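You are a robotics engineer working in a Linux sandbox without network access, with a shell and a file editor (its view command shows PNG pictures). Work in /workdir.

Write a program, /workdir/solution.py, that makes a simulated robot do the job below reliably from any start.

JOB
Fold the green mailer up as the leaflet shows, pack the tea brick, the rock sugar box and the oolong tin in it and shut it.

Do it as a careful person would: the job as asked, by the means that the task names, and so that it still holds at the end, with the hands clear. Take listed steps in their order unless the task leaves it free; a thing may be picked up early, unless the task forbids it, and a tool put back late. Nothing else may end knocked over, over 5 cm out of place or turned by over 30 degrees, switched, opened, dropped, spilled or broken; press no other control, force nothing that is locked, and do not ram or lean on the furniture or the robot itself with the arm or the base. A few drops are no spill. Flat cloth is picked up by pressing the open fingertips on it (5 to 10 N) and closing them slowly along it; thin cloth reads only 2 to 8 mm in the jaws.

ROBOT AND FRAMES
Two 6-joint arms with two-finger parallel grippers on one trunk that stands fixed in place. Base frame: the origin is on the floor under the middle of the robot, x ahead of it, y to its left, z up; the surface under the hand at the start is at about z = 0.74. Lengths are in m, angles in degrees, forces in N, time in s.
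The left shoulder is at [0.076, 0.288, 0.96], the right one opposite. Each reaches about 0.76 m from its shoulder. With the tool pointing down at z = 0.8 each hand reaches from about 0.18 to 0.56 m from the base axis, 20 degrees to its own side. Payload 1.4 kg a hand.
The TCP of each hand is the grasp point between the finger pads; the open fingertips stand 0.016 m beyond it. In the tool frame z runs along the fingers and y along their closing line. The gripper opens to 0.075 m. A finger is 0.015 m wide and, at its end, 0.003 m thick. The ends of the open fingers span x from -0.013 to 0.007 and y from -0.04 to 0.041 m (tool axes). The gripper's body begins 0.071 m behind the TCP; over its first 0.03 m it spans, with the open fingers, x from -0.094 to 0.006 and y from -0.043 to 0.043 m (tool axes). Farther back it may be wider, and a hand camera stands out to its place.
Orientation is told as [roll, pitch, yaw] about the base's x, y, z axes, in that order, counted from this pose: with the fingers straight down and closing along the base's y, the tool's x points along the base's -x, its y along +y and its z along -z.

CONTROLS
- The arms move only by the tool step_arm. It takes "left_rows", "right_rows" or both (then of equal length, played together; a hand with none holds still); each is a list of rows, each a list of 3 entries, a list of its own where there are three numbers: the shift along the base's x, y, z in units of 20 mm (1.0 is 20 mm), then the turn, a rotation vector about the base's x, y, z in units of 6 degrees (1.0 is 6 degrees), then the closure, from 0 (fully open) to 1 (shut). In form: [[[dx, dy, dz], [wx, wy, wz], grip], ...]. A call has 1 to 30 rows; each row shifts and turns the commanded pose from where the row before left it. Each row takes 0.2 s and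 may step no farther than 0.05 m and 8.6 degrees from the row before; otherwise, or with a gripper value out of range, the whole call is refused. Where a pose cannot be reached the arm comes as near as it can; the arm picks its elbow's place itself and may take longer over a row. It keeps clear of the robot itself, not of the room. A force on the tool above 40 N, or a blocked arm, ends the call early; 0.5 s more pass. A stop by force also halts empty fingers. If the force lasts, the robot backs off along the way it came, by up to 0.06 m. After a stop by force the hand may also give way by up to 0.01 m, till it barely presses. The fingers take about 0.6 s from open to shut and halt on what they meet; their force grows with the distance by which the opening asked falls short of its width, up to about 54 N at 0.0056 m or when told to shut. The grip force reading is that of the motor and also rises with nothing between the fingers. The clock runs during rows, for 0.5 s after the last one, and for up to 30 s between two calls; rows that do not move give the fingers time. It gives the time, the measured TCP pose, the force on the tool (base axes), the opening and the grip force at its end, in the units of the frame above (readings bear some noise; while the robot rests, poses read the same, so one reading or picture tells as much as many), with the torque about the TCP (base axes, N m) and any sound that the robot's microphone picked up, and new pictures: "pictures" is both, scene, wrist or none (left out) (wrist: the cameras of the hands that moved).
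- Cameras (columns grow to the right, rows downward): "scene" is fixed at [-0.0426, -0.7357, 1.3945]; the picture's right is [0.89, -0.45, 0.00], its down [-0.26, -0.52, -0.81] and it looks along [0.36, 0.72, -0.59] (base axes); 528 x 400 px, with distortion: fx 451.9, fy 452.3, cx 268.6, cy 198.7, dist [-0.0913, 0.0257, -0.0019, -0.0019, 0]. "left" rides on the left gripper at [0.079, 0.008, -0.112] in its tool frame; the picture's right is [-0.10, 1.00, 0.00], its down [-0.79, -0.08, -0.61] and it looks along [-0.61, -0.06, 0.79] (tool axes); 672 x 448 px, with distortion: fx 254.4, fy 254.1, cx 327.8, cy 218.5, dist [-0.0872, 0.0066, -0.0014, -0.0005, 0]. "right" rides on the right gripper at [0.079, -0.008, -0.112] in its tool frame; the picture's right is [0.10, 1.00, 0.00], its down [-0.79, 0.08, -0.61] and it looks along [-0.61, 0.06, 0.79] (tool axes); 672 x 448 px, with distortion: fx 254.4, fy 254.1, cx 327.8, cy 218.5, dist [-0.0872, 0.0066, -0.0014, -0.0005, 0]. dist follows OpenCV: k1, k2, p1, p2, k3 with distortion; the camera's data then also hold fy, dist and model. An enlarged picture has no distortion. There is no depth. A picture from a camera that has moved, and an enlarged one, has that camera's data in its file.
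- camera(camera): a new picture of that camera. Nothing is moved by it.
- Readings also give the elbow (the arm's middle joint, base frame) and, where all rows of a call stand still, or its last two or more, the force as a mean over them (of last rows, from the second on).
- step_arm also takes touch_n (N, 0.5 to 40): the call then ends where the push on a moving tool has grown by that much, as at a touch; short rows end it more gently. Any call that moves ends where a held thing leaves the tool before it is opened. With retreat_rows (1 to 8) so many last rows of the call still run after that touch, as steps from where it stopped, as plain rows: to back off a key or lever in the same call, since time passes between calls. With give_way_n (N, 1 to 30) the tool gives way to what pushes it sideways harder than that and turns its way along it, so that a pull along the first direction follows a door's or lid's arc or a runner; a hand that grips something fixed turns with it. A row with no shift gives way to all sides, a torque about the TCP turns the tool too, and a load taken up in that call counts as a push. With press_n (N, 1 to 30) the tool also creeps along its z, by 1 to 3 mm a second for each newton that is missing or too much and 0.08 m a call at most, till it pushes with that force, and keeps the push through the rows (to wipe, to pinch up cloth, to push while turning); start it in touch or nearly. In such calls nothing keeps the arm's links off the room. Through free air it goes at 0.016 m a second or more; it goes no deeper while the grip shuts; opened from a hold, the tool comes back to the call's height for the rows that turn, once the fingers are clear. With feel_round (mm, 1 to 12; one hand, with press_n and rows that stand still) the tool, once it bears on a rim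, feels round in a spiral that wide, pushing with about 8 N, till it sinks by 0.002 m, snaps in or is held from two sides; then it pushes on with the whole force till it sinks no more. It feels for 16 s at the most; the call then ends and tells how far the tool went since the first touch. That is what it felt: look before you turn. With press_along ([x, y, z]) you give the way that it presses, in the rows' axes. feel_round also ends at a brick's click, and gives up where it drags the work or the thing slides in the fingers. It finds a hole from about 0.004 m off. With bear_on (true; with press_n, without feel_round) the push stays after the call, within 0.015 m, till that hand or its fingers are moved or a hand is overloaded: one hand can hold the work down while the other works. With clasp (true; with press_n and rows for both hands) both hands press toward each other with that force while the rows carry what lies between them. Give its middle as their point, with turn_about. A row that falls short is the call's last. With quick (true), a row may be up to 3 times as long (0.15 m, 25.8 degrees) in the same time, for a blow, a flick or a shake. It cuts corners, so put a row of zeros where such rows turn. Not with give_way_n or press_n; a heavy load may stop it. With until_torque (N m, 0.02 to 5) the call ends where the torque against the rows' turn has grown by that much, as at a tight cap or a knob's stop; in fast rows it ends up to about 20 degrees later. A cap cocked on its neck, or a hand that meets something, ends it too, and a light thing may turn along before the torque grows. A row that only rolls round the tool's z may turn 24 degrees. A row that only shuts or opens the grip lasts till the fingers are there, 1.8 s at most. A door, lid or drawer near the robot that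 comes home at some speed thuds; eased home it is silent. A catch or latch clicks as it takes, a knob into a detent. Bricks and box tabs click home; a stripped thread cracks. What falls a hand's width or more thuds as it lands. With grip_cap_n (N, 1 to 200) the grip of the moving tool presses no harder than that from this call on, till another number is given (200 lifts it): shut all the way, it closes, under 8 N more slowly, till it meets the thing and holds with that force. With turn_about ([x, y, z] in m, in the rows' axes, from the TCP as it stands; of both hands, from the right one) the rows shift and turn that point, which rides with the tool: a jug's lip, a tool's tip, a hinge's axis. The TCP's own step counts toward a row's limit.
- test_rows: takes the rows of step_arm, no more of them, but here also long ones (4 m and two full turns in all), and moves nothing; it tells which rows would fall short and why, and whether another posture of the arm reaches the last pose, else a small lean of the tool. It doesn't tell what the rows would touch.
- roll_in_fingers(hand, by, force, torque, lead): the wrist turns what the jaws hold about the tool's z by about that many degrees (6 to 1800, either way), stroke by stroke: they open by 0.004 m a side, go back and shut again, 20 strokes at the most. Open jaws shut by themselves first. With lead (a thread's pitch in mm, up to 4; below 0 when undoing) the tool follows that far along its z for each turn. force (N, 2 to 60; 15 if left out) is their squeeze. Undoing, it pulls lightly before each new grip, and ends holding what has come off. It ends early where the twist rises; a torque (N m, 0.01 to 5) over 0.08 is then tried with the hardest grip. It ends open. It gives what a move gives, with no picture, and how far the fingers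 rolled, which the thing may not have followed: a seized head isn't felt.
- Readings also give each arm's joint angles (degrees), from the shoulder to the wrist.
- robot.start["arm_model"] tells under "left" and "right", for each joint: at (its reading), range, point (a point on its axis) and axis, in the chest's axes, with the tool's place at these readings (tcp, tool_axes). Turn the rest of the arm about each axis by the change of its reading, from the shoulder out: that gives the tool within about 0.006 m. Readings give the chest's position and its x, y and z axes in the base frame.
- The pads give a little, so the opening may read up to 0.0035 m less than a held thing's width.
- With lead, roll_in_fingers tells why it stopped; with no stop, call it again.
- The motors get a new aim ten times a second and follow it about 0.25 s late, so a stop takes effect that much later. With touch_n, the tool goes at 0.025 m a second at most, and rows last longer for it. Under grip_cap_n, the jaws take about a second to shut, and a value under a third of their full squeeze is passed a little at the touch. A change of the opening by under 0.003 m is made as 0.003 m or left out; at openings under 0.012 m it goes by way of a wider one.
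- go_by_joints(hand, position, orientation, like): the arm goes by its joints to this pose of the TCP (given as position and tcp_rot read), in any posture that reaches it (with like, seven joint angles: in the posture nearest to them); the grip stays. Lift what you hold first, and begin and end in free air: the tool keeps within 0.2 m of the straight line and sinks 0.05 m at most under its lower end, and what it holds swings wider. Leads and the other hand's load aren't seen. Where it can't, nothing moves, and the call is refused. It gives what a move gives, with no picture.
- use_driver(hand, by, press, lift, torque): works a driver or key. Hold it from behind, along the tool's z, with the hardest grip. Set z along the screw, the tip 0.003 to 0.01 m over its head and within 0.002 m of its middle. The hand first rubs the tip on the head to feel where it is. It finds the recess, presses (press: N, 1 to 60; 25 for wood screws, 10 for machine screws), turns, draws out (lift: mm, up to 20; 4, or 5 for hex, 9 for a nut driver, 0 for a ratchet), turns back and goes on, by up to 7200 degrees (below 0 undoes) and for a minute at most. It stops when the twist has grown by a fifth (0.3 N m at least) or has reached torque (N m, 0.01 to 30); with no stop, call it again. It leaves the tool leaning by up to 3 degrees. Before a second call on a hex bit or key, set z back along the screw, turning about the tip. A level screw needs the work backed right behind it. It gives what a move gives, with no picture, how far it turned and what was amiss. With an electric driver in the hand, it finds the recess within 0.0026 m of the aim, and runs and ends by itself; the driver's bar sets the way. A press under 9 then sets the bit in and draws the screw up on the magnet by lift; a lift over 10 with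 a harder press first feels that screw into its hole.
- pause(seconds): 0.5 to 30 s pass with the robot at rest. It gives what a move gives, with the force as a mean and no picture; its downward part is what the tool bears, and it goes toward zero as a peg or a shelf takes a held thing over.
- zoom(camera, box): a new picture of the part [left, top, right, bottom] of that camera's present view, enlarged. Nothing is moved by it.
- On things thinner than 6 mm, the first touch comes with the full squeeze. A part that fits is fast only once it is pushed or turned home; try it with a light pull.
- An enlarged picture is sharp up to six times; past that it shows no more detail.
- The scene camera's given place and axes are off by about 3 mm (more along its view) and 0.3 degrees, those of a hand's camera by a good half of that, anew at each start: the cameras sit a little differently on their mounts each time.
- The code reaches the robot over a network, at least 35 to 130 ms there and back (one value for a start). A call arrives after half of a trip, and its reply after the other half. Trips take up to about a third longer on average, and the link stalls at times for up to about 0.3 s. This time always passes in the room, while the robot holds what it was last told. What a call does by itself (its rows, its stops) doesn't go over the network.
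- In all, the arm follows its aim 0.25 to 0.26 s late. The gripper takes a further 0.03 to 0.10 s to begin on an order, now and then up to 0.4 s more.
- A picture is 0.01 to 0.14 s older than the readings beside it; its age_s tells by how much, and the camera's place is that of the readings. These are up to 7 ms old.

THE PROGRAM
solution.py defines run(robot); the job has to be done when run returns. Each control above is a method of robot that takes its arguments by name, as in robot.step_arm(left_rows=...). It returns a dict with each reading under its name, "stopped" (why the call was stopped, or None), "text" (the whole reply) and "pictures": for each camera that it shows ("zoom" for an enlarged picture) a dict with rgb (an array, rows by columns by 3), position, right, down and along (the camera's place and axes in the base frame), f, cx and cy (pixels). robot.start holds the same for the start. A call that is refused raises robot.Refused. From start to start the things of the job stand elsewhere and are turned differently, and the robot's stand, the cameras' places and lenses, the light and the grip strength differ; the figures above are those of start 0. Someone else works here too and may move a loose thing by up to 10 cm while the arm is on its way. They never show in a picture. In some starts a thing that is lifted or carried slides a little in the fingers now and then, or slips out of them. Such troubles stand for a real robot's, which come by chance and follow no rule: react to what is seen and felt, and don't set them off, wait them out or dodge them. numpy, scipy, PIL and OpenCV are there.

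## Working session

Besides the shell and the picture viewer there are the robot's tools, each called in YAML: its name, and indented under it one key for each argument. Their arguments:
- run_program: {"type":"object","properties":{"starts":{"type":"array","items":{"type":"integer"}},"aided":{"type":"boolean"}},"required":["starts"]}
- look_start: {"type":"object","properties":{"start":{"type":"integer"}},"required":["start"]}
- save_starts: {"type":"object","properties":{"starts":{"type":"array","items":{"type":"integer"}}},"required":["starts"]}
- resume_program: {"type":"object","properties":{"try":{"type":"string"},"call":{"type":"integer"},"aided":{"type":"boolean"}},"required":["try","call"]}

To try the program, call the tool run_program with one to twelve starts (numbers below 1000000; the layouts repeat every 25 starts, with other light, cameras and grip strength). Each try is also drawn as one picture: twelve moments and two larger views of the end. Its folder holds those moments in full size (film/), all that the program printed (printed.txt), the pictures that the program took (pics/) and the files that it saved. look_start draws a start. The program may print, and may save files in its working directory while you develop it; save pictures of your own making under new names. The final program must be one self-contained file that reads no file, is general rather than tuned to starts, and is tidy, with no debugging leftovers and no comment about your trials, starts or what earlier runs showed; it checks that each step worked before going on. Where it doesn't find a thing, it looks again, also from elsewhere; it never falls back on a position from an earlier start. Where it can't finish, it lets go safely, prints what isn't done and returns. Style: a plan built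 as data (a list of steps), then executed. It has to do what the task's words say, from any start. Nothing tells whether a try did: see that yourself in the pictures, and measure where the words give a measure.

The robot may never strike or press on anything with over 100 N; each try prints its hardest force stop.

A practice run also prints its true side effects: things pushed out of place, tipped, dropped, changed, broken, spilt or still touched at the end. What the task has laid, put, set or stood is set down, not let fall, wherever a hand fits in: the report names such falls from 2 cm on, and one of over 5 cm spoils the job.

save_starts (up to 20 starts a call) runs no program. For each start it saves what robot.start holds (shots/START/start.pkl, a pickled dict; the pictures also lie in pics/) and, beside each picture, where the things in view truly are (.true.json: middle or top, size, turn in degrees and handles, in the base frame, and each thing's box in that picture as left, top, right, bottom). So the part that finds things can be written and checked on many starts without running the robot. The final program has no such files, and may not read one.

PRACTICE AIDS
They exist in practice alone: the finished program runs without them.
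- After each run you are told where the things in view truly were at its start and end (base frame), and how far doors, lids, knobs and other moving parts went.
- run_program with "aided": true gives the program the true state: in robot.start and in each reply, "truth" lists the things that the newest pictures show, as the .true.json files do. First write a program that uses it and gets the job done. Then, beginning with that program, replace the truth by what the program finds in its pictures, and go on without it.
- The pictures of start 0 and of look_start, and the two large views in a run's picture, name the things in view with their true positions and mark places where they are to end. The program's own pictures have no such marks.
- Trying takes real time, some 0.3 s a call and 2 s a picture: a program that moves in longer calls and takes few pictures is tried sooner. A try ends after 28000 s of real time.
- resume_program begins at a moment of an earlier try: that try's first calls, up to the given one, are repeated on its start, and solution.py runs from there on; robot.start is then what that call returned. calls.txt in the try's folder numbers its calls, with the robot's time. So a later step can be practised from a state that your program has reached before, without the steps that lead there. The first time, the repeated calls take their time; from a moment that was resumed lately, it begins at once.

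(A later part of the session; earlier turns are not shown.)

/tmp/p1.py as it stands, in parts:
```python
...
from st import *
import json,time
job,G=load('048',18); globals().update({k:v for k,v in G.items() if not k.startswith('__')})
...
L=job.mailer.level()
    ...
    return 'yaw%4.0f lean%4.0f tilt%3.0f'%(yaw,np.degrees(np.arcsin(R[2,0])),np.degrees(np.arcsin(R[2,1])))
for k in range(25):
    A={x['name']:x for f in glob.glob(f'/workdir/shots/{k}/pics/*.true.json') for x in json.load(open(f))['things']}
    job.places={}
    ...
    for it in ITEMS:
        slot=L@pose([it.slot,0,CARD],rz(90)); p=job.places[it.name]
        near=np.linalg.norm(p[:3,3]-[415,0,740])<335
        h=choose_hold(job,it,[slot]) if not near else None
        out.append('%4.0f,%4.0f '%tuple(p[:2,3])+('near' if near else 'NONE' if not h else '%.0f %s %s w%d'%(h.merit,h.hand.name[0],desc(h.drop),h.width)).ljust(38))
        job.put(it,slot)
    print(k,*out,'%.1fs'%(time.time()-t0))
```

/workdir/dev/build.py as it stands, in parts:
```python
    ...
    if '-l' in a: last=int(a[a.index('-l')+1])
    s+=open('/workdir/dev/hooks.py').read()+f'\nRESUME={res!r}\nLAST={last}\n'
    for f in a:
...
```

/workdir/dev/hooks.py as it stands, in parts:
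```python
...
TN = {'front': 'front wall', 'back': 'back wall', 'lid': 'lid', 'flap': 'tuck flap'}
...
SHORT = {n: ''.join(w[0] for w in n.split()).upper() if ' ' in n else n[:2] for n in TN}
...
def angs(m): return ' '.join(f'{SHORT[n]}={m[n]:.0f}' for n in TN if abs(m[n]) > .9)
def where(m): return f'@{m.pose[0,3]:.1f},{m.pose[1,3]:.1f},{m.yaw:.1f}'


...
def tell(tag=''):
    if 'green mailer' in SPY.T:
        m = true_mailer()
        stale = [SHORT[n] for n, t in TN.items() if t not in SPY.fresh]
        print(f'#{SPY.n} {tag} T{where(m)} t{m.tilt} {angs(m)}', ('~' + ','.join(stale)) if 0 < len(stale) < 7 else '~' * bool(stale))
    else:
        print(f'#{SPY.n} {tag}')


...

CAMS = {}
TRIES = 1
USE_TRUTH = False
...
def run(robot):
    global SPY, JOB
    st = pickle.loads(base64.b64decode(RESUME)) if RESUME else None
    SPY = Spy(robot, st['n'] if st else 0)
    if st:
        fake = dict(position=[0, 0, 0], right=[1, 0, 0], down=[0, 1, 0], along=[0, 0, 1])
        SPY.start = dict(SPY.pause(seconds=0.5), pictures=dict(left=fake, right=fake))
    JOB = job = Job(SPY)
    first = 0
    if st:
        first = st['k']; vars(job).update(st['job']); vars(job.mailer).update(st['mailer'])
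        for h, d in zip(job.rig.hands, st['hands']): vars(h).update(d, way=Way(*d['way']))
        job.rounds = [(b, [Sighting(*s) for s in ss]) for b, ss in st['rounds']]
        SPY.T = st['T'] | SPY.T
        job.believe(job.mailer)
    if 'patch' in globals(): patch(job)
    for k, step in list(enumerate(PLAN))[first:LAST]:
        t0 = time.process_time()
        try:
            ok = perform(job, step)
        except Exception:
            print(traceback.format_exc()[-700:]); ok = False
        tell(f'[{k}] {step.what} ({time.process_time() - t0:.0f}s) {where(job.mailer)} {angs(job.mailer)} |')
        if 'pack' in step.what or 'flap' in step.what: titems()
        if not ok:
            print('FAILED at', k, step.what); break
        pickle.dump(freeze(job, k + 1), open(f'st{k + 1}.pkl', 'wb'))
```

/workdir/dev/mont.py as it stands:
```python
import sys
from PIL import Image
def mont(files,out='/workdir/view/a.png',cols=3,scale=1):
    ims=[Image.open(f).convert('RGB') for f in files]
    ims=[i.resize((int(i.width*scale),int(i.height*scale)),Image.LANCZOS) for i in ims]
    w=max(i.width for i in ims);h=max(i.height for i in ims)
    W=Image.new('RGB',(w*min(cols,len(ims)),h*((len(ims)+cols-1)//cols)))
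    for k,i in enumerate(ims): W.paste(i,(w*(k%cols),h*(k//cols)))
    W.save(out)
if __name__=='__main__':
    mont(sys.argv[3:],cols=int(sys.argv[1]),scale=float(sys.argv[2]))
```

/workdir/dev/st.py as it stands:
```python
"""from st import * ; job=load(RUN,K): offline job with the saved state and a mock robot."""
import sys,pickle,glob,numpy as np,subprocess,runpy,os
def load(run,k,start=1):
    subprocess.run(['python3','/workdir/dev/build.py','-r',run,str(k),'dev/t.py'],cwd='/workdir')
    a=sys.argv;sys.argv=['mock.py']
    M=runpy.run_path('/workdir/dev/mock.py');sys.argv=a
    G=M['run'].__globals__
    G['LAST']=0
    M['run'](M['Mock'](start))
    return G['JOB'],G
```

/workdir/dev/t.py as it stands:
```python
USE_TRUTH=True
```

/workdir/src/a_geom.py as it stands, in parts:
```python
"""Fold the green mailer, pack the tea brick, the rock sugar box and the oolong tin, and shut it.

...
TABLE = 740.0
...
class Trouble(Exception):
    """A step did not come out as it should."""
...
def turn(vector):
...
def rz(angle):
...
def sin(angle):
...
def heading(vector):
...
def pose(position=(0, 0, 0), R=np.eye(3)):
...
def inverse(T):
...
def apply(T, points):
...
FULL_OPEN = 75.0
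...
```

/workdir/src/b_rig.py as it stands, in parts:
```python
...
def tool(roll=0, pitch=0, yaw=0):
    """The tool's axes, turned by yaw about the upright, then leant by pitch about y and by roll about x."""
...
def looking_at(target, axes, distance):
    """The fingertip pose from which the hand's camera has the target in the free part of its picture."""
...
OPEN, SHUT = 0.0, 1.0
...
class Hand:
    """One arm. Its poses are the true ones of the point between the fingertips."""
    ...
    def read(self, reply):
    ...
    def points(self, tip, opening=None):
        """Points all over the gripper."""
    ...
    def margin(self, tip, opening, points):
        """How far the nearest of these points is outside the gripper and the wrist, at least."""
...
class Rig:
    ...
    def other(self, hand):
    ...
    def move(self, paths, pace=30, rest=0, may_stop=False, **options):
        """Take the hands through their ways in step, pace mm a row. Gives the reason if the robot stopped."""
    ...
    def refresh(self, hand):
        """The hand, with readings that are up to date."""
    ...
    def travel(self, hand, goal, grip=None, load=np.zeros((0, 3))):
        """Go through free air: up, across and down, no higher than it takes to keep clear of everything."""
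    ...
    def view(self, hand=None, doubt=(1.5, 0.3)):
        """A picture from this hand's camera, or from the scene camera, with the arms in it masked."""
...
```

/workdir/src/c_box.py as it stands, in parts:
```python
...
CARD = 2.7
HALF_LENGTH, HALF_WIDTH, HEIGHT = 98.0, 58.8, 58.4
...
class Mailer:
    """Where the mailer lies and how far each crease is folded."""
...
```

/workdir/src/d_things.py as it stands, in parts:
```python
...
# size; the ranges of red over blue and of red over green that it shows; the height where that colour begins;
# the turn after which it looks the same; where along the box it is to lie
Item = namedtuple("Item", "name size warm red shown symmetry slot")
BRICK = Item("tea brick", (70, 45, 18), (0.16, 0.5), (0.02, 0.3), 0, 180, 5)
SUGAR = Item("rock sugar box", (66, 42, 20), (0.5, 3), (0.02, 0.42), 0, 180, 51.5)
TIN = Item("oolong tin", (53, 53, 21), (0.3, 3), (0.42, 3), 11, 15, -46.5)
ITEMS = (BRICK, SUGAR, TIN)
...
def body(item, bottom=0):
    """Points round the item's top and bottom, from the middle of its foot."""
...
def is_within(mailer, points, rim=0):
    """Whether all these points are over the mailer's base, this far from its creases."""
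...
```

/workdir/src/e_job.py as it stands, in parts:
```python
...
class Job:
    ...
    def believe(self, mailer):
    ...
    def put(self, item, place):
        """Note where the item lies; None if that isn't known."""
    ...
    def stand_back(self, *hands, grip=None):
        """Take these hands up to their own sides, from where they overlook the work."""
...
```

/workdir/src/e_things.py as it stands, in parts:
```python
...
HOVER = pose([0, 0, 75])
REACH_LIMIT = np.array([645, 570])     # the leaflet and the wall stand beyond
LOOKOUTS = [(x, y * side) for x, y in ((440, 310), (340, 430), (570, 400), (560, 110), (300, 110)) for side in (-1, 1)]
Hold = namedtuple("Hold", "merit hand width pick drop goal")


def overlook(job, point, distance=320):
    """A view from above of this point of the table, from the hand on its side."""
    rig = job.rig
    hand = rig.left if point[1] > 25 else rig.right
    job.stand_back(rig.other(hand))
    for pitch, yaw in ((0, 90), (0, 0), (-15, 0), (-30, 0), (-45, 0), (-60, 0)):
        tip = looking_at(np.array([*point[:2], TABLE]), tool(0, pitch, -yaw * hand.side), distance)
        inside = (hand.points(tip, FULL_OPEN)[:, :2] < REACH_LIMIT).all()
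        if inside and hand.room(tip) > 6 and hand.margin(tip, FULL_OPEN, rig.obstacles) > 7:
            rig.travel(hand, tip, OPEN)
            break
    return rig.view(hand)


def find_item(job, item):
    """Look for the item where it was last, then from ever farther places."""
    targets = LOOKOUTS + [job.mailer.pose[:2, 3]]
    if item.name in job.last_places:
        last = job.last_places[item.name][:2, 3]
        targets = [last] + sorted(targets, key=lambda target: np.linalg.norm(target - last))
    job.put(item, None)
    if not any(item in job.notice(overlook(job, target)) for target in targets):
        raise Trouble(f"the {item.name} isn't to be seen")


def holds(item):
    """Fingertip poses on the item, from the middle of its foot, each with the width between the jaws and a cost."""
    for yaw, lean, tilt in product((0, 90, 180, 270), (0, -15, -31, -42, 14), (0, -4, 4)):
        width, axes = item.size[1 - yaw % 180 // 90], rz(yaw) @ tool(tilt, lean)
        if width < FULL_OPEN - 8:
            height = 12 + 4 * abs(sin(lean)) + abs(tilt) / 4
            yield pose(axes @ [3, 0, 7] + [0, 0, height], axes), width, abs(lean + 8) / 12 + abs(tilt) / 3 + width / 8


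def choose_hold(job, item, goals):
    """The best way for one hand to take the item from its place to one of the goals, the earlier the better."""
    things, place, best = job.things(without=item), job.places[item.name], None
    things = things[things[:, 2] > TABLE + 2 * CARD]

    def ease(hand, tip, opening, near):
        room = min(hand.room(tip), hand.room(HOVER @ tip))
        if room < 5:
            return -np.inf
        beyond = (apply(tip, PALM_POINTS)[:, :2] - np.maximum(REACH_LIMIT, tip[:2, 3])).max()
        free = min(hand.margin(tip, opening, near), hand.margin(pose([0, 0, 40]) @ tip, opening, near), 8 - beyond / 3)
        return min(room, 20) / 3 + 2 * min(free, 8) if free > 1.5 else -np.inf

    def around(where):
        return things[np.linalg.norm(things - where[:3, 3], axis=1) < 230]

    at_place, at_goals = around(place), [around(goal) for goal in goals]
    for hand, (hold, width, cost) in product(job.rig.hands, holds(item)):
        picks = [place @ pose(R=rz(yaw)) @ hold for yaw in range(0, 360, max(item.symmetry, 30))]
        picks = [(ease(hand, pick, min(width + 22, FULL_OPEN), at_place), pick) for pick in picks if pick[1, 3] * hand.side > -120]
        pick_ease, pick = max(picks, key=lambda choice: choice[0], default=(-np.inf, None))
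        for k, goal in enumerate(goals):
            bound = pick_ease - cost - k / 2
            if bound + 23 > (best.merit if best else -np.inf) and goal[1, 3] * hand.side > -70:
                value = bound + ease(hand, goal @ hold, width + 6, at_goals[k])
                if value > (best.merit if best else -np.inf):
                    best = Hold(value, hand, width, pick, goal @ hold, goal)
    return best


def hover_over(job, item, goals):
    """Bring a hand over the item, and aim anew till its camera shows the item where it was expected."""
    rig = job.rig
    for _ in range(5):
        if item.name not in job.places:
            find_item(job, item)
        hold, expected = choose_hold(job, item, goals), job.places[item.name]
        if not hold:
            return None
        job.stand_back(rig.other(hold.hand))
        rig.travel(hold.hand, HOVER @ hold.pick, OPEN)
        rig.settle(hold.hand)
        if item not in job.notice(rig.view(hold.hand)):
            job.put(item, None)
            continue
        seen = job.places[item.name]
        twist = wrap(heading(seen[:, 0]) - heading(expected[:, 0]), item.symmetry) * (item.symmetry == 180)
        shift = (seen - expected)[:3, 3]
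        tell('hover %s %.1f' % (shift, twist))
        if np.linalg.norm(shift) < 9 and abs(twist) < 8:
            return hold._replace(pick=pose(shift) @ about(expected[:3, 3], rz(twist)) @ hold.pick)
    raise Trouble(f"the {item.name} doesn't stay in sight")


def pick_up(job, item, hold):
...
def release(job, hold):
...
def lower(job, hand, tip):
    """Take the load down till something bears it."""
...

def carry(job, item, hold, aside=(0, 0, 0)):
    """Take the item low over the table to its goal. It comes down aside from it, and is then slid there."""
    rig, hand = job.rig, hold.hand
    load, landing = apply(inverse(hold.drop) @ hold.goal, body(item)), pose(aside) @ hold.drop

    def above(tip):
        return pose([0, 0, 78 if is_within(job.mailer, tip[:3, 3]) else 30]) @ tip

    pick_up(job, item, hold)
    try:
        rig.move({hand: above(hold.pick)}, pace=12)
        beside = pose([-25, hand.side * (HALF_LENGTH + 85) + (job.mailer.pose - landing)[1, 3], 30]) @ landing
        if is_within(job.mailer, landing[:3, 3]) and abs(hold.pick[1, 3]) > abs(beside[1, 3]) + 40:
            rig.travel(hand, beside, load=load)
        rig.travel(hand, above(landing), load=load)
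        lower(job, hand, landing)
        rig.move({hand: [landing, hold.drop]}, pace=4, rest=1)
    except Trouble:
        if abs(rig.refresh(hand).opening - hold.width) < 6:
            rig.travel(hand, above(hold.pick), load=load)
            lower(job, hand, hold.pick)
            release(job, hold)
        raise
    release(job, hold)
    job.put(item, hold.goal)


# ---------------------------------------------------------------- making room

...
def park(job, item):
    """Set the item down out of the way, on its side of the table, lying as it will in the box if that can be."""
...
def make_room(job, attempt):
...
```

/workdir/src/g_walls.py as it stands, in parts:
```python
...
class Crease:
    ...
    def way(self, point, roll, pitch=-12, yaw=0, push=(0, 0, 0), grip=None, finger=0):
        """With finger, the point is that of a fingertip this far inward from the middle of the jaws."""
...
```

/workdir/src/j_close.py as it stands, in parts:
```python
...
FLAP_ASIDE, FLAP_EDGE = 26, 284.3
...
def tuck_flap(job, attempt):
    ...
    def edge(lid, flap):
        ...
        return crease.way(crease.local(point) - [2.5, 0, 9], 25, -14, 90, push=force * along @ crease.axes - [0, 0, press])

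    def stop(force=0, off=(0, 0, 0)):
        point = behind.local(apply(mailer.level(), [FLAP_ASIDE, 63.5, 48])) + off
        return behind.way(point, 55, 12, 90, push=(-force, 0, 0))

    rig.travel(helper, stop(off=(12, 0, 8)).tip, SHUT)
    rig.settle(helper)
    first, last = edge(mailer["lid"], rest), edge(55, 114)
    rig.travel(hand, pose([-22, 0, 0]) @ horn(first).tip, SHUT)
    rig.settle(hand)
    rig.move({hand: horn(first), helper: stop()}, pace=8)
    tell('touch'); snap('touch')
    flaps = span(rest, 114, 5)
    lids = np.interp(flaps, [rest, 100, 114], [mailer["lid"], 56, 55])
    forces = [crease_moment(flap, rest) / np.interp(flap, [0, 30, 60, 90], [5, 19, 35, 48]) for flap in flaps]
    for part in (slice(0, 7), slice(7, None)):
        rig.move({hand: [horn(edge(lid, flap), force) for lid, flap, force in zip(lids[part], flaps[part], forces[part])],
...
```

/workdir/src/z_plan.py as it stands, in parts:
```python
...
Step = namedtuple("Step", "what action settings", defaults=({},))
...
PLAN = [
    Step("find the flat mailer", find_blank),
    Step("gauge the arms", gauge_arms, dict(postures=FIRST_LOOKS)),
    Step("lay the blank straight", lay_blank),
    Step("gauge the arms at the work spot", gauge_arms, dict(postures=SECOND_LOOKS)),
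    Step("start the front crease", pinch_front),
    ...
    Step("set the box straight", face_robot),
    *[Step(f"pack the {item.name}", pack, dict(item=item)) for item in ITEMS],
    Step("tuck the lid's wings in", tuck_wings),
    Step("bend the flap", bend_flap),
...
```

```bash
cd /workdir && python3 - <<'E'
s=open('src/d_things.py').read()
s=s.replace('''# the turn after which it looks the same; where along the box it is to lie
Item = namedtuple("Item", "name size warm red shown symmetry slot")''','''# the turn after which it looks the same
Item = namedtuple("Item", "name size warm red shown symmetry")''')
s=s.replace('0, 180, 5)','0, 180)').replace('0, 180, 51.5)','0, 180)').replace('11, 15, -46.5)','11, 15)')
open('src/d_things.py','w').write(s)
s=open('src/e_things.py').read()
a=s.index('def overlook');b=s.index('def find_item')
s=s[:a]+'''def overlook(job, point):
    """A view of this point of the table from as nearly above as can be, from the hand on its side."""
    rig = job.rig
    hand = rig.left if point[1] > 40 else rig.right
    job.stand_back(rig.other(hand))
    for pitch, distance in product((8, 0, -15, -30, -45, -60), (320, 390)):
        tip = looking_at(np.array([*point[:2], TABLE]), tool(0, pitch), distance)
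        inside = (hand.points(tip, FULL_OPEN)[:, :2] < REACH_LIMIT).all()
        if inside and hand.room(tip) > 6 and hand.margin(tip, FULL_OPEN, rig.obstacles) > 12:
            rig.travel(hand, tip, OPEN)
            break
    return rig.view(hand)


'''+s[b:]
a=s.index('def holds');b=s.index('def hover_over')
s=s[:a]+'''def holds(item):
    """Fingertip poses on the item, from the middle of its foot, each with the width between the jaws and a cost.

    The item may be set down on one edge, so that the hand leans away from a wall.
    """
    for yaw, lean in product((0, 90, 180, 270), (0, -15, -31, -42, 14)):
        width, axes = item.size[1 - yaw % 180 // 90], rz(yaw) @ tool(0, lean)
        tips = [(pose([0, 0, width / 2 * abs(sin(tilt))], turn(tilt * rz(yaw)[:, 0])), abs(tilt) / 3) for tilt in (0, -7, 7, -13, 13)]
        if width < FULL_OPEN - 8:
            yield pose(axes @ [3, 0, 7] + [0, 0, 12 + 4 * abs(sin(lean))], axes), tips, width, abs(lean + 8) / 12 + width / 4


def choose_hold(job, item, goals):
    """The best way for one hand to take the item from its place to one of the goals, the earlier the better."""
    things, place, best = job.things(without=item), job.places[item.name], Hold(-np.inf, *[None] * 6)
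    things = things[things[:, 2] > TABLE + 2 * CARD]
    at_place, *at_goals = [things[np.linalg.norm(things - where[:3, 3], axis=1) < 260] for where in [place] + goals]

    def ease(hand, tip, opening, near):
        room = min(hand.room(tip), hand.room(HOVER @ tip))
        if room < 5:
            return -np.inf
        beyond = (hand.points(tip)[:, :2] - np.maximum(REACH_LIMIT, tip[:2, 3] + 45)).max()
        free = min(8 - beyond / 2, *(hand.margin(pose([0, 0, z]) @ tip, opening, near) for z in (0, 40)))
        return min(room - 20, 0) / 3 + 2 * min(free - 8, 0) if free > -2 else -np.inf

    for hand, (hold, tilts, width, cost) in product(job.rig.hands, holds(item)):
        picks = [place @ pose(R=rz(yaw)) @ hold for yaw in range(0, 360, max(item.symmetry, 30))]
        picks = [(ease(hand, pick, min(width + 22, FULL_OPEN), at_place), pick) for pick in picks if pick[1, 3] * hand.side > -120]
        pick_ease, pick = max(picks, key=lambda choice: choice[0], default=(-np.inf, None))
        for (k, goal), (tilt, tilt_cost) in product(enumerate(goals), tilts):
            value = pick_ease - cost - tilt_cost - k / 2
            if value > best.merit and goal[1, 3] * hand.side > -90:
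                value += ease(hand, goal @ tilt @ hold, width + 6, at_goals[k])
                if value > best.merit:
                    best = Hold(value, hand, width, pick, goal @ tilt @ hold, goal, apply(inverse(hold), body(item)))
    return best if best.hand else None


'''+s[b:]
s=s.replace('"merit hand width pick drop goal"','"merit hand width pick drop goal load"')
a=s.index('def carry');b=s.index('# ---------------------------------------------------------------- making room')
s=s[:a]+'''def carry(job, item, hold, slide=(0, 0, 0)):
    """Take the item low over the table to its goal, and slide it on from there."""
    rig, hand = job.rig, hold.hand

    def above(tip):
        return pose([0, 0, 78 if is_within(job.mailer, tip[:3, 3]) else 30]) @ tip

    pick_up(job, item, hold)
    try:
        rig.move({hand: above(hold.pick)}, pace=12)
        beside = pose([-25, hand.side * (HALF_LENGTH + 85) + (job.mailer.pose - hold.drop)[1, 3], 30]) @ hold.drop
        if is_within(job.mailer, hold.goal[:3, 3]) and (hold.pick - beside)[1, 3] * hand.side > 40:
            rig.travel(hand, beside, load=hold.load)
        rig.travel(hand, above(hold.drop), load=hold.load)
        lower(job, hand, hold.drop)
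        rig.move({hand: [hold.drop, pose(slide) @ hold.drop]}, pace=4, rest=1)
    except Trouble:
        if abs(rig.refresh(hand).opening - hold.width) < 6:
            rig.travel(hand, above(hold.pick), load=hold.load)
            lower(job, hand, hold.pick)
            release(job, hold)
        raise
    release(job, hold)
    job.put(item, pose(slide) @ hold.goal)


'''+s[b:]
open('src/e_things.py','w').write(s)
s=open('src/z_plan.py').read()
s=s.replace('''    *[Step(f"pack the {item.name}", pack, dict(item=item)) for item in ITEMS],
''','''    Step("pack the tea brick", pack, dict(item=BRICK, along=49, slide=0)),
    Step("pack the rock sugar box", pack, dict(item=SUGAR, along=-8, slide=7)),
    Step("pack the oolong tin", pack, dict(item=TIN, along=-55, slide=9)),
''')
open('src/z_plan.py','w').write(s)
E
cat > src/i_pack.py <<'E'
# ---------------------------------------------------------------- packing

LID_ROOM = np.array([15, 9])    # what the wings and the flap need along the walls


def pack(job, attempt, item, along, slide):
    """Lay the item in its place in the row, and see that it leaves room for the lid's wings and flap."""
    for moves in range(4):
        level = job.mailer.level()
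        hold = hover_over(job, item, [level @ pose([along, across, CARD], rz(90)) for across in (0, 6)])
        if hold:
            carry(job, item, hold, slide * level[:3, 0])
            find_item(job, item)
        elif not is_within(job.mailer, job.places[item.name][:3, 3]):
            park(job, item)
        place = job.places[item.name]
        in_row = abs(apply(inverse(level), place[:3, 3])[0] - along - slide) < 9
        tell('seen %s' % apply(inverse(level), place[:3, 3]))
        if is_within(job.mailer, apply(place, body(item)), LID_ROOM) and (in_row or moves):
            return
    raise Trouble(f"the {item.name} doesn't lie well in the box")


E
sed -i 's/slot=L@pose(\[it.slot,0,CARD\],rz(90))/X={BRICK:49,SUGAR:-8,TIN:-55}[it];slot=L@pose([X,0,CARD],rz(90))/; s/choose_hold(job,it,\[slot\])/choose_hold(job,it,[slot,pose([6,0,0])@slot])/; s/job.put(it,slot)/job.put(it,pose([0,-7*(it is SUGAR),0])@slot)/' /tmp/p1.py; python3 /tmp/p1.py
```

```text
try 048_start1 call 438
fr=90 ba=90 li=-3 LFE=90 LBE=90 LW=90 LT=87 LI=92 RFE=90 RBE=90 RW=90 RT=93 RI=86 RG=1
0  267,-202 near                                    354,-346 -16 r yaw   4 lean -31 tilt -7 w42      271, 373 -25 l yaw -90 lean   0 tilt 13 w53     0.5s
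1  369,-382 -17 r yaw   4 lean -31 tilt -7 w45      478,-285 near                                    355, 316 near                                   0.1s
2  568,-159 near                                    437,-325 near                                    417, 387 -25 l yaw -90 lean   0 tilt 13 w53     0.3s
3  303,-259 near                                    617,-127 near                                    358, 308 near                                   0.0s
4  437,-287 near                                    363,-252 near                                    494, 299 near                                   0.0s
5  302,-269 near                                    480,-301 near                                    312, 277 near                                   0.0s
6  388,-309 near                                    511,-383 -16 r yaw   4 lean -31 tilt -7 w42      313, 193 near                                   0.1s
7  432,-210 near                                    558,-197 near                                    446, 309 near                                   0.0s
8  487,-304 near                                    629,-330 -26 r yaw   6 lean -42 tilt -7 w42      509, 254 near                                   0.1s
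9  253,-483 -18 r yaw   4 lean -31 tilt -7 w45      342,-539 -16 r yaw   4 lean -31 tilt -7 w42      388, 177 near                                   0.2s
10  427,-316 near                                    437,-512 -16 r yaw   4 lean -31 tilt -7 w42      579, 237 near                                   0.1s
11  416,-421 -17 r yaw   4 lean -31 tilt -7 w45      409,-306 near                                    494, 278 near                                   0.1s
12  296,-271 near                                    453,-312 near                                    360, 334 -25 l yaw -90 lean   0 tilt 13 w53     0.4s
13  294,-229 near                                    522,-408 -16 r yaw   4 lean -31 tilt -7 w42      327, 201 near                                   0.1s
14  394,-370 -17 r yaw   4 lean -31 tilt -7 w45      568,-237 near                                    360, 180 near                                   0.1s
15  340,-262 near                                    603,-291 NONE                                    339, 242 near                                   0.1s
16  260,-452 -17 r yaw   4 lean -31 tilt -7 w45      539,-464 -16 r yaw   4 lean -31 tilt -7 w42      409, 247 near                                   0.2s
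17  320,-328 -17 r yaw   4 lean -31 tilt -7 w45      447,-344 -16 r yaw   4 lean -31 tilt -7 w42      413, 443 -25 l yaw -90 lean   0 tilt 13 w53     0.5s
18  461,-232 near                                    353,-258 near                                    487, 450 -25 l yaw -90 lean   0 tilt 13 w53     0.3s
19  388,-351 -17 r yaw   4 lean -31 tilt -7 w45      477,-402 -16 r yaw   4 lean -31 tilt -7 w42      354, 263 near                                   0.2s
20  554,-354 -17 r yaw   4 lean -31 tilt -7 w45      374,-383 -16 r yaw   4 lean -31 tilt -7 w42      314, 211 near                                   0.1s
21  368,-311 near                                    500,-269 near                                    342, 217 near                                   0.0s
22  331,-412 -17 r yaw   4 lean -31 tilt -7 w45      460,-351 -16 r yaw   4 lean -31 tilt -7 w42      333, 331 -25 l yaw -90 lean   0 tilt 13 w53     0.5s
23  528,-390 -17 r yaw   4 lean -31 tilt -7 w45      425,-316 near                                    487, 207 near                                   0.1s
24  636,-333 NONE                                    321,-464 -16 r yaw   4 lean -31 tilt -7 w42      360, 150 near                                   0.1s
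```

```bash
cd /workdir && cat > /tmp/p3.py <<'E'
exec(open('/tmp/p1.py').read().split('for k in range(25)')[0])
box=job.mailer
def fake_hover(job,item,goals):
    h=choose_hold(job,item,goals); OUT.append('NONE' if not h else '%.0f %s->%d,%d,%d'%(h.merit,h.hand.name[0],*h.goal[:2,3],heading(h.goal[:,0]))); return h
G['hover_over']=fake_hover
G['carry']=lambda job,item,h,*a: job.put(item,h.goal)
job.notice=lambda *a:None
for k in range(25):
    A={x['name']:x for f in glob.glob(f'/workdir/shots/{k}/pics/*.true.json') for x in json.load(open(f))['things']}
    g=A['green mailer'];job.places={};job.believe(Mailer(pose([g['centre'][0]*1e3,g['centre'][1]*1e3,TABLE],rz(g['yaw']))))
    for it in ITEMS: job.put(it,pose([*(1e3*np.array(A[it.name]['centre'][:2])),TABLE],rz(A[it.name]['yaw'])))
    OUT=[];t0=time.time()
    try: make_room(job,0)
    except Trouble as t: OUT.append(str(t))
    t1=time.time()-t0
    job.believe(box);res=[]
    for it in ITEMS:
        X={BRICK:49,SUGAR:-8,TIN:-55}[it];slot=L@pose([X,0,CARD],rz(90))
        h=choose_hold(job,it,[slot,pose([6,0,0])@slot]);res.append('%.0f'%h.merit if h else 'NONE')
        job.put(it,pose([0,-7*(it is SUGAR),0])@slot)
    print(k,'blank %d,%d,%d'%(g['centre'][0]*1e3,g['centre'][1]*1e3,g['yaw']),' | '.join(OUT),'%.1fs'%t1,res)
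E
python3 /tmp/p3.py
```

```text
try 048_start1 call 438
fr=90 ba=90 li=-3 LFE=90 LBE=90 LW=90 LT=87 LI=92 RFE=90 RBE=90 RW=90 RT=93 RI=86 RG=1
0 blank 400,-20,-37 -12 r->460,-375,0 0.1s ['-17', '-16', '-25']
1 blank 440,-79,1 -14 l->390,375,0 | -11 r->495,-375,0 0.2s ['-17', '-16', '-25']
2 blank 373,136,-124 -14 l->390,410,0 | -11 r->390,-375,0 | -13 r->495,-375,0 0.2s ['-17', '-16', '-25']
3 blank 333,-35,-59 -14 l->390,375,0 | -12 r->390,-375,0 | -19 r->495,-375,0 0.2s ['-17', '-16', '-25']
4 blank 446,29,-128 -14 l->390,375,0 | -12 r->390,-375,0 | -11 r->495,-375,0 0.2s ['-17', '-16', '-25']
5 blank 377,-43,-78 -11 r->390,-375,0 | -14 l->390,375,0 | -12 r->495,-375,0 0.2s ['-17', '-16', '-25']
6 blank 406,-4,-107 -12 r->390,-375,0 | -14 l->390,375,0 0.2s ['-17', '-16', '-25']
7 blank 363,63,-88 -14 l->390,375,0 | -12 r->390,-375,0 | -12 r->495,-375,0 0.2s ['-17', '-16', '-25']
8 blank 512,-31,64 -12 r->390,-375,0 | -14 l->390,375,0 0.2s ['-17', '-26', '-25']
9 blank 407,-121,46 -14 l->390,375,0 0.1s ['-18', '-16', '-25']
10 blank 506,-41,45 -12 r->390,-375,0 | -15 l->390,375,0 0.1s ['-17', '-16', '-25']
11 blank 522,44,131 -11 r->530,-375,0 | -14 l->390,375,0 0.2s ['-17', '-16', '-25']
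12 blank 436,-62,-20 -11 r->390,-375,0 | -12 r->495,-375,0 0.1s ['-17', '-16', '-25']
13 blank 446,-67,-168 -12 r->390,-445,0 | -14 l->390,375,0 0.2s ['-17', '-16', '-25']
14 blank 548,28,107 -12 r->495,-375,0 | -14 l->390,375,0 0.2s ['-17', '-16', '-25']
15 blank 461,-22,-44 -12 r->390,-375,0 | -14 l->390,375,0 0.2s ['-17', 'NONE', '-25']
16 blank 442,-153,155 -14 l->390,375,0 0.2s ['-17', '-16', '-25']
17 blank 404,-38,-138  0.0s ['-17', '-16', '-25']
18 blank 556,166,119 -11 r->390,-375,0 | -12 r->495,-375,0 0.1s ['-17', '-16', '-25']
19 blank 470,36,-160 -14 l->390,375,0 0.1s ['-17', '-16', '-25']
20 blank 387,25,-178 -14 l->390,375,0 0.1s ['-17', '-16', '-25']
21 blank 492,-70,2 -12 r->390,-375,0 | -11 r->495,-375,0 | -14 l->390,375,0 0.2s ['-17', '-16', '-25']
22 blank 460,82,-33  0.0s ['-17', '-16', '-25']
23 blank 543,-89,94 -11 r->390,-375,0 | -14 l->390,375,0 0.2s ['-17', '-16', '-25']
24 blank 373,-167,-84 -14 l->390,375,0 0.1s ['NONE', '-16', '-25']
```

```bash
cd /workdir
python3 - <<'E'
s=open('src/j_close.py').read()
s=s.replace("[FLAP_ASIDE, 63.5, 48]","[FLAP_ASIDE, 64, 53]").replace("behind.way(point, 55, 12, 90","behind.way(point, 55, 9, 90")
s=s.replace("edge(55, 114)","edge(52, 114)").replace("[rest, 100, 114], [mailer[\"lid\"], 56, 55]","[rest, 90, 114], [mailer[\"lid\"], 53, 52]")
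open('src/j_close.py','w').write(s)
s=open('dev/hooks.py').read()
s=s.replace('''        stale = [SHORT[n] for n, t in TN.items() if t not in SPY.fresh]
        print(f'#{SPY.n} {tag} T{where(m)} t{m.tilt} {angs(m)}', ('~' + ','.join(stale)) if 0 < len(stale) < 7 else '~' * bool(stale))''','''        news = [f'{SHORT[n]}={m[n]:.0f}' for n in TN if abs(m[n] - TOLD.get(n, 0)) > 0.9]
        TOLD.update({n: m[n] for n in TN if abs(m[n] - TOLD.get(n, 0)) > 0.9})
        print(f'#{SPY.n} {tag} T{where(m)}' + f' t{m.tilt}' * bool(m.tilt), *news)''')
s=s.replace("CAMS = {}","CAMS = {}\nTOLD = {}")
s=s.replace("f'@{m.pose[0,3]:.1f},{m.pose[1,3]:.1f},{m.yaw:.1f}'","f'@{m.pose[0,3]:.0f},{m.pose[1,3]:.0f},{m.yaw:.0f}'")
s=s.replace("{where(job.mailer)} {angs(job.mailer)} |'","{where(job.mailer)} |'")
open('dev/hooks.py','w').write(s)
E
python3 dev/build.py -r 048 18 dev/t.py
```

```text
try 048_start1 call 438
```

resume_program:
  try: "048_start1"
  call: 438
  aided: true

```text
start 1: the program ran to its end; ended at 1371 s after 163 calls; force stops 0; side effects: none; picture: runs/055_start1/film.png
truly, at the start (base frame, m): green mailer middle [0.44, -0.079, 0.741], turned 1.0 degrees; tea brick middle [0.369, -0.382, 0.749], turned -7.0 degrees; green mailer inside top [0.44, -0.075, 0.743], turned 1.0 degrees; rock sugar box middle [0.478, -0.285, 0.75], turned -161.0 degrees; oolong tin middle [0.355, 0.316, 0.75], turned 75.0 degrees; green mailer left front ear middle [0.32, -0.167, 0.741], turned to -0.0 degrees (shut 90.0, open 0.0); green mailer left back ear middle [0.318, 0.006, 0.741], turned to 0.0 degrees (shut 90.0, open 0.0); green mailer left lid wing middle [0.33, 0.096, 0.741], turned to 0.0 degrees (shut 90.0, open 0.0); green mailer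 front wall middle [0.441, -0.167, 0.741], turned to 0.0 degrees (shut 90.0, open 0.0); green mailer left outer wall middle [0.313, -0.08, 0.741], turned to -0.0 degrees (shut 90.0, open 0.0); green mailer left wall top middle [0.28, -0.081, 0.741], turned to 0.0 degrees (shut 90.0, open 0.0); green mailer left inner wall middle [0.249, -0.081, 0.741], turned to 0.0 degrees (shut 90.0, open 0.0); green mailer back wall middle [0.439, 0.009, 0.741], turned to -0.0 degrees (shut 90.0, open 0.0); green mailer lid middle [0.438, 0.096, 0.741], turned to -0.0 degrees (shut 90.0, open 0.0); green mailer tuck flap middle [0.437, 0.178, 0.741], turned to -0.0 degrees (shut 90.0, open 0.0); green mailer right front ear middle [0.562, -0.164, 0.741], turned to -0.0 degrees (shut 90.0, open 0.0)
truly, at the end (base frame, m): green mailer middle [0.431, 0.008, 0.741], turned -85.0 degrees; green mailer left wall top middle [0.423, 0.103, 0.8], turned to 86.8 degrees (shut 90.0, open 0.0); green mailer right wall top middle [0.438, -0.087, 0.799], turned to 92.8 degrees (shut 90.0, open 0.0); green mailer left outer wall middle [0.423, 0.106, 0.771], turned to 89.5 degrees (shut 90.0, open 0.0); green mailer left lid wing middle [0.424, 0.095, 0.776], turned to 88.9 degrees (shut 90.0, open 0.0); green mailer left inner wall middle [0.424, 0.099, 0.771], turned to 92.5 degrees (shut 90.0, open 0.0); green mailer right outer wall middle [0.439, -0.091, 0.771], turned to 89.5 degrees (shut 90.0, open 0.0); green mailer right lid wing middle [0.438, -0.079, 0.776], turned to 88.9 degrees (shut 90.0, open 0.0); green mailer right inner wall middle [0.438, -0.083, 0.771], turned to 86.5 degrees (shut 90.0, open 0.0); green mailer lid middle [0.431, 0.008, 0.797], turned to 91.0 degrees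 (shut 90.0, open 0.0); green mailer front wall middle [0.372, 0.003, 0.77], turned to 89.1 degrees (shut 90.0, open 0.0); green mailer tuck flap middle [0.375, 0.003, 0.769], turned to 88.6 degrees (shut 90.0, open 0.0); green mailer back wall middle [0.489, 0.012, 0.771], turned to 91.3 degrees (shut 90.0, open 0.0)
truly, parts that move: green mailer left front ear turns from 90 (shut) to 0 (open) degrees: -0 at the start, -0 to 89.5 on the way, 89.5 at the end; green mailer left back ear turns from 90 (shut) to 0 (open) degrees: 0 at the start, 0 to 89.5 on the way, 89.5 at the end; green mailer left lid wing turns from 90 (shut) to 0 (open) degrees: 0 at the start, 0 to 97.1 on the way, 88.9 at the end; green mailer front wall turns from 90 (shut) to 0 (open) degrees: 0 at the start, 0 to 91.4 on the way, 89.1 at the end; green mailer left outer wall turns from 90 (shut) to 0 (open) degrees: -0 at the start, -0 to 89.5 on the way, 89.5 at the end; green mailer left wall top turns from 90 (shut) to 0 (open) degrees: 0 at the start, 0 to 86.8 on the way, 86.8 at the end; green mailer left inner wall turns from 90 (shut) to 0 (open) degrees: 0 at the start, 0 to 92.5 on the way, 92.5 at the end; green mailer back wall turns from 90 (shut) to 0 (open) degrees: -0 at the start, -0 to 91.4 on the way, 91.3 at the end
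. ] T@436,6,-90
#459 down [-0.5 -0.6  0.1] T@436,6,-90
#464 seen [49.6  8.3  2.7] T@436,6,-90
#464 [18] pack the tea brick (1s) @427,-2,-90 | T@436,6,-90
   items  brick[50.  0. 12.]y-90t0
#469 hover [-4.3  0.7  0. ] -0.1 T@436,6,-90
#473 gripped 41.4 of 42 [-1.2  0.4 -2.7] T@436,6,-90
#481 down [-2.8 -1.6 -1.3] T@436,6,-90
#486 seen [-0.1  3.7  2.7] T@436,5,-90
#486 [19] pack the rock sugar box (1s) @427,-2,-90 | T@436,5,-90
   items  brick[51.  0. 12.]y-89t0 box[-1. -2. 13.]y-89t0
#492 hover [-3.2 -1.8  0. ] -0.0 T@436,5,-90
#498 gripped 52.5 of 53 [-2.5 -0.5 -3.1] T@436,5,-90
#505 down [-1.6 -0.7 -4.2] T@436,5,-90
#511 seen [-45.1  10.4   2.7] T@436,5,-90
#511 [20] pack the oolong tin (1s) @427,-2,-90 | T@436,5,-90
   items  brick[51.  0. 12.]y-89t0 box[ 4. -2. 13.]y89t0 tin[-45.   5.  13.]y41t0
#519 gripped [2.4, 2.4] T@434,6,-90 LG=1
#520 turned T@435,6,-90 LG=97 RG=96
#523 carried T@437,5,-89 li=35 LG=93 RG=94
#527 one left T@437,5,-89 RG=85
#535 taken over 2.4 T@437,5,-89
#538 both left [ 2.7  2.7 -0.7] T@437,6,-89 LG=86
#541 61 [1.9 1.7 0.4] T@437,6,-89 li=58 LG=88 RG=88
#547 flap left T@437,6,-89 li=62
#550 lid down T@437,6,-89 li=88
#552 lid free T@437,6,-89 li=64
#557 look s625 m0.10 d [-8.  -9.3] -0.3 li:62/64 LFE:85/90 LG:50/88 RFE:84/90 RBE:86/90 RW:93/90 RG:89/88
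#557 [21] tuck the lid's wings in (2s) @429,-3,-89 | T@437,6,-89
#560 held T@437,6,-89 li=88
#562 peak [-0.4 -2.1  3.6] T@437,6,-89 fr=91 ba=91 li=86 fl=51
#571 look s529 m0.10 d [-7.8 -8.9] -0.5 li:69/69 fl:22/23 LFE:86/90 LBE:86/90 RFE:84/90 RBE:84/90
#571 [22] bend the flap (1s) @429,-3,-90 | T@437,6,-89 li=69 fl=23
   items  brick[52.   0.1 12. ]y-89t0 box[ 5.  -2.1 13. ]y89t0 tin[-43.9   4.8  13. ]y41t0
#581 touch T@437,6,-89
#583 push [ 1.  -1.6 -0.9] [-5.6 -0.1 -1.6] T@438,5,-89 li=67 fl=42
#584 push [16.4 -0.   6.4] [-7.5  0.6 -1.4] T@435,7,-89 li=49 fl=127
#585 stop [24.6 -0.1 12.2] [-8.7  0.4 -2.1] T@435,7,-89 li=45 fl=134
#587 hook [29.8  1.3 15. ] [-9.4  0.7 -1.8] T@433,6,-88 ba=90 li=43 fl=137 LG=87 RG=87
#588 relaxed [ 0.  -0.5 -2. ] T@436,5,-87 fr=90 li=46 fl=109
#591 pressed [-1.2 -0.6 -2.7] [8.3 1.2 5.9] T@436,5,-87 fr=89 li=66 fl=112 LG=88 RG=88
#593 out T@433,6,-86 li=82 fl=96
#594 shut T@431,8,-85 li=91 fl=89
#601 look s659 m0.12 d [ -9.6 -10. ] -1.1 li:85/91 LFE:86/90 LBE:86/90 LW:97/90 RFE:86/90 RBE:86/90 RW:96/90
#601 [23] tuck the flap in (1s) @421,-2,-86 | T@431,8,-85
   items  brick[52.2  0.4 12. ]y-89t0 box[ 4.8 -2.4 13. ]y88t0 tin[-41.1  11.6  13. ]y39t0
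```

```bash
cd /workdir && python3 dev/mont.py 3 0.9 runs/055_start1/{touch,past,in,pressed,end}.png
```

```text
(no output)
```

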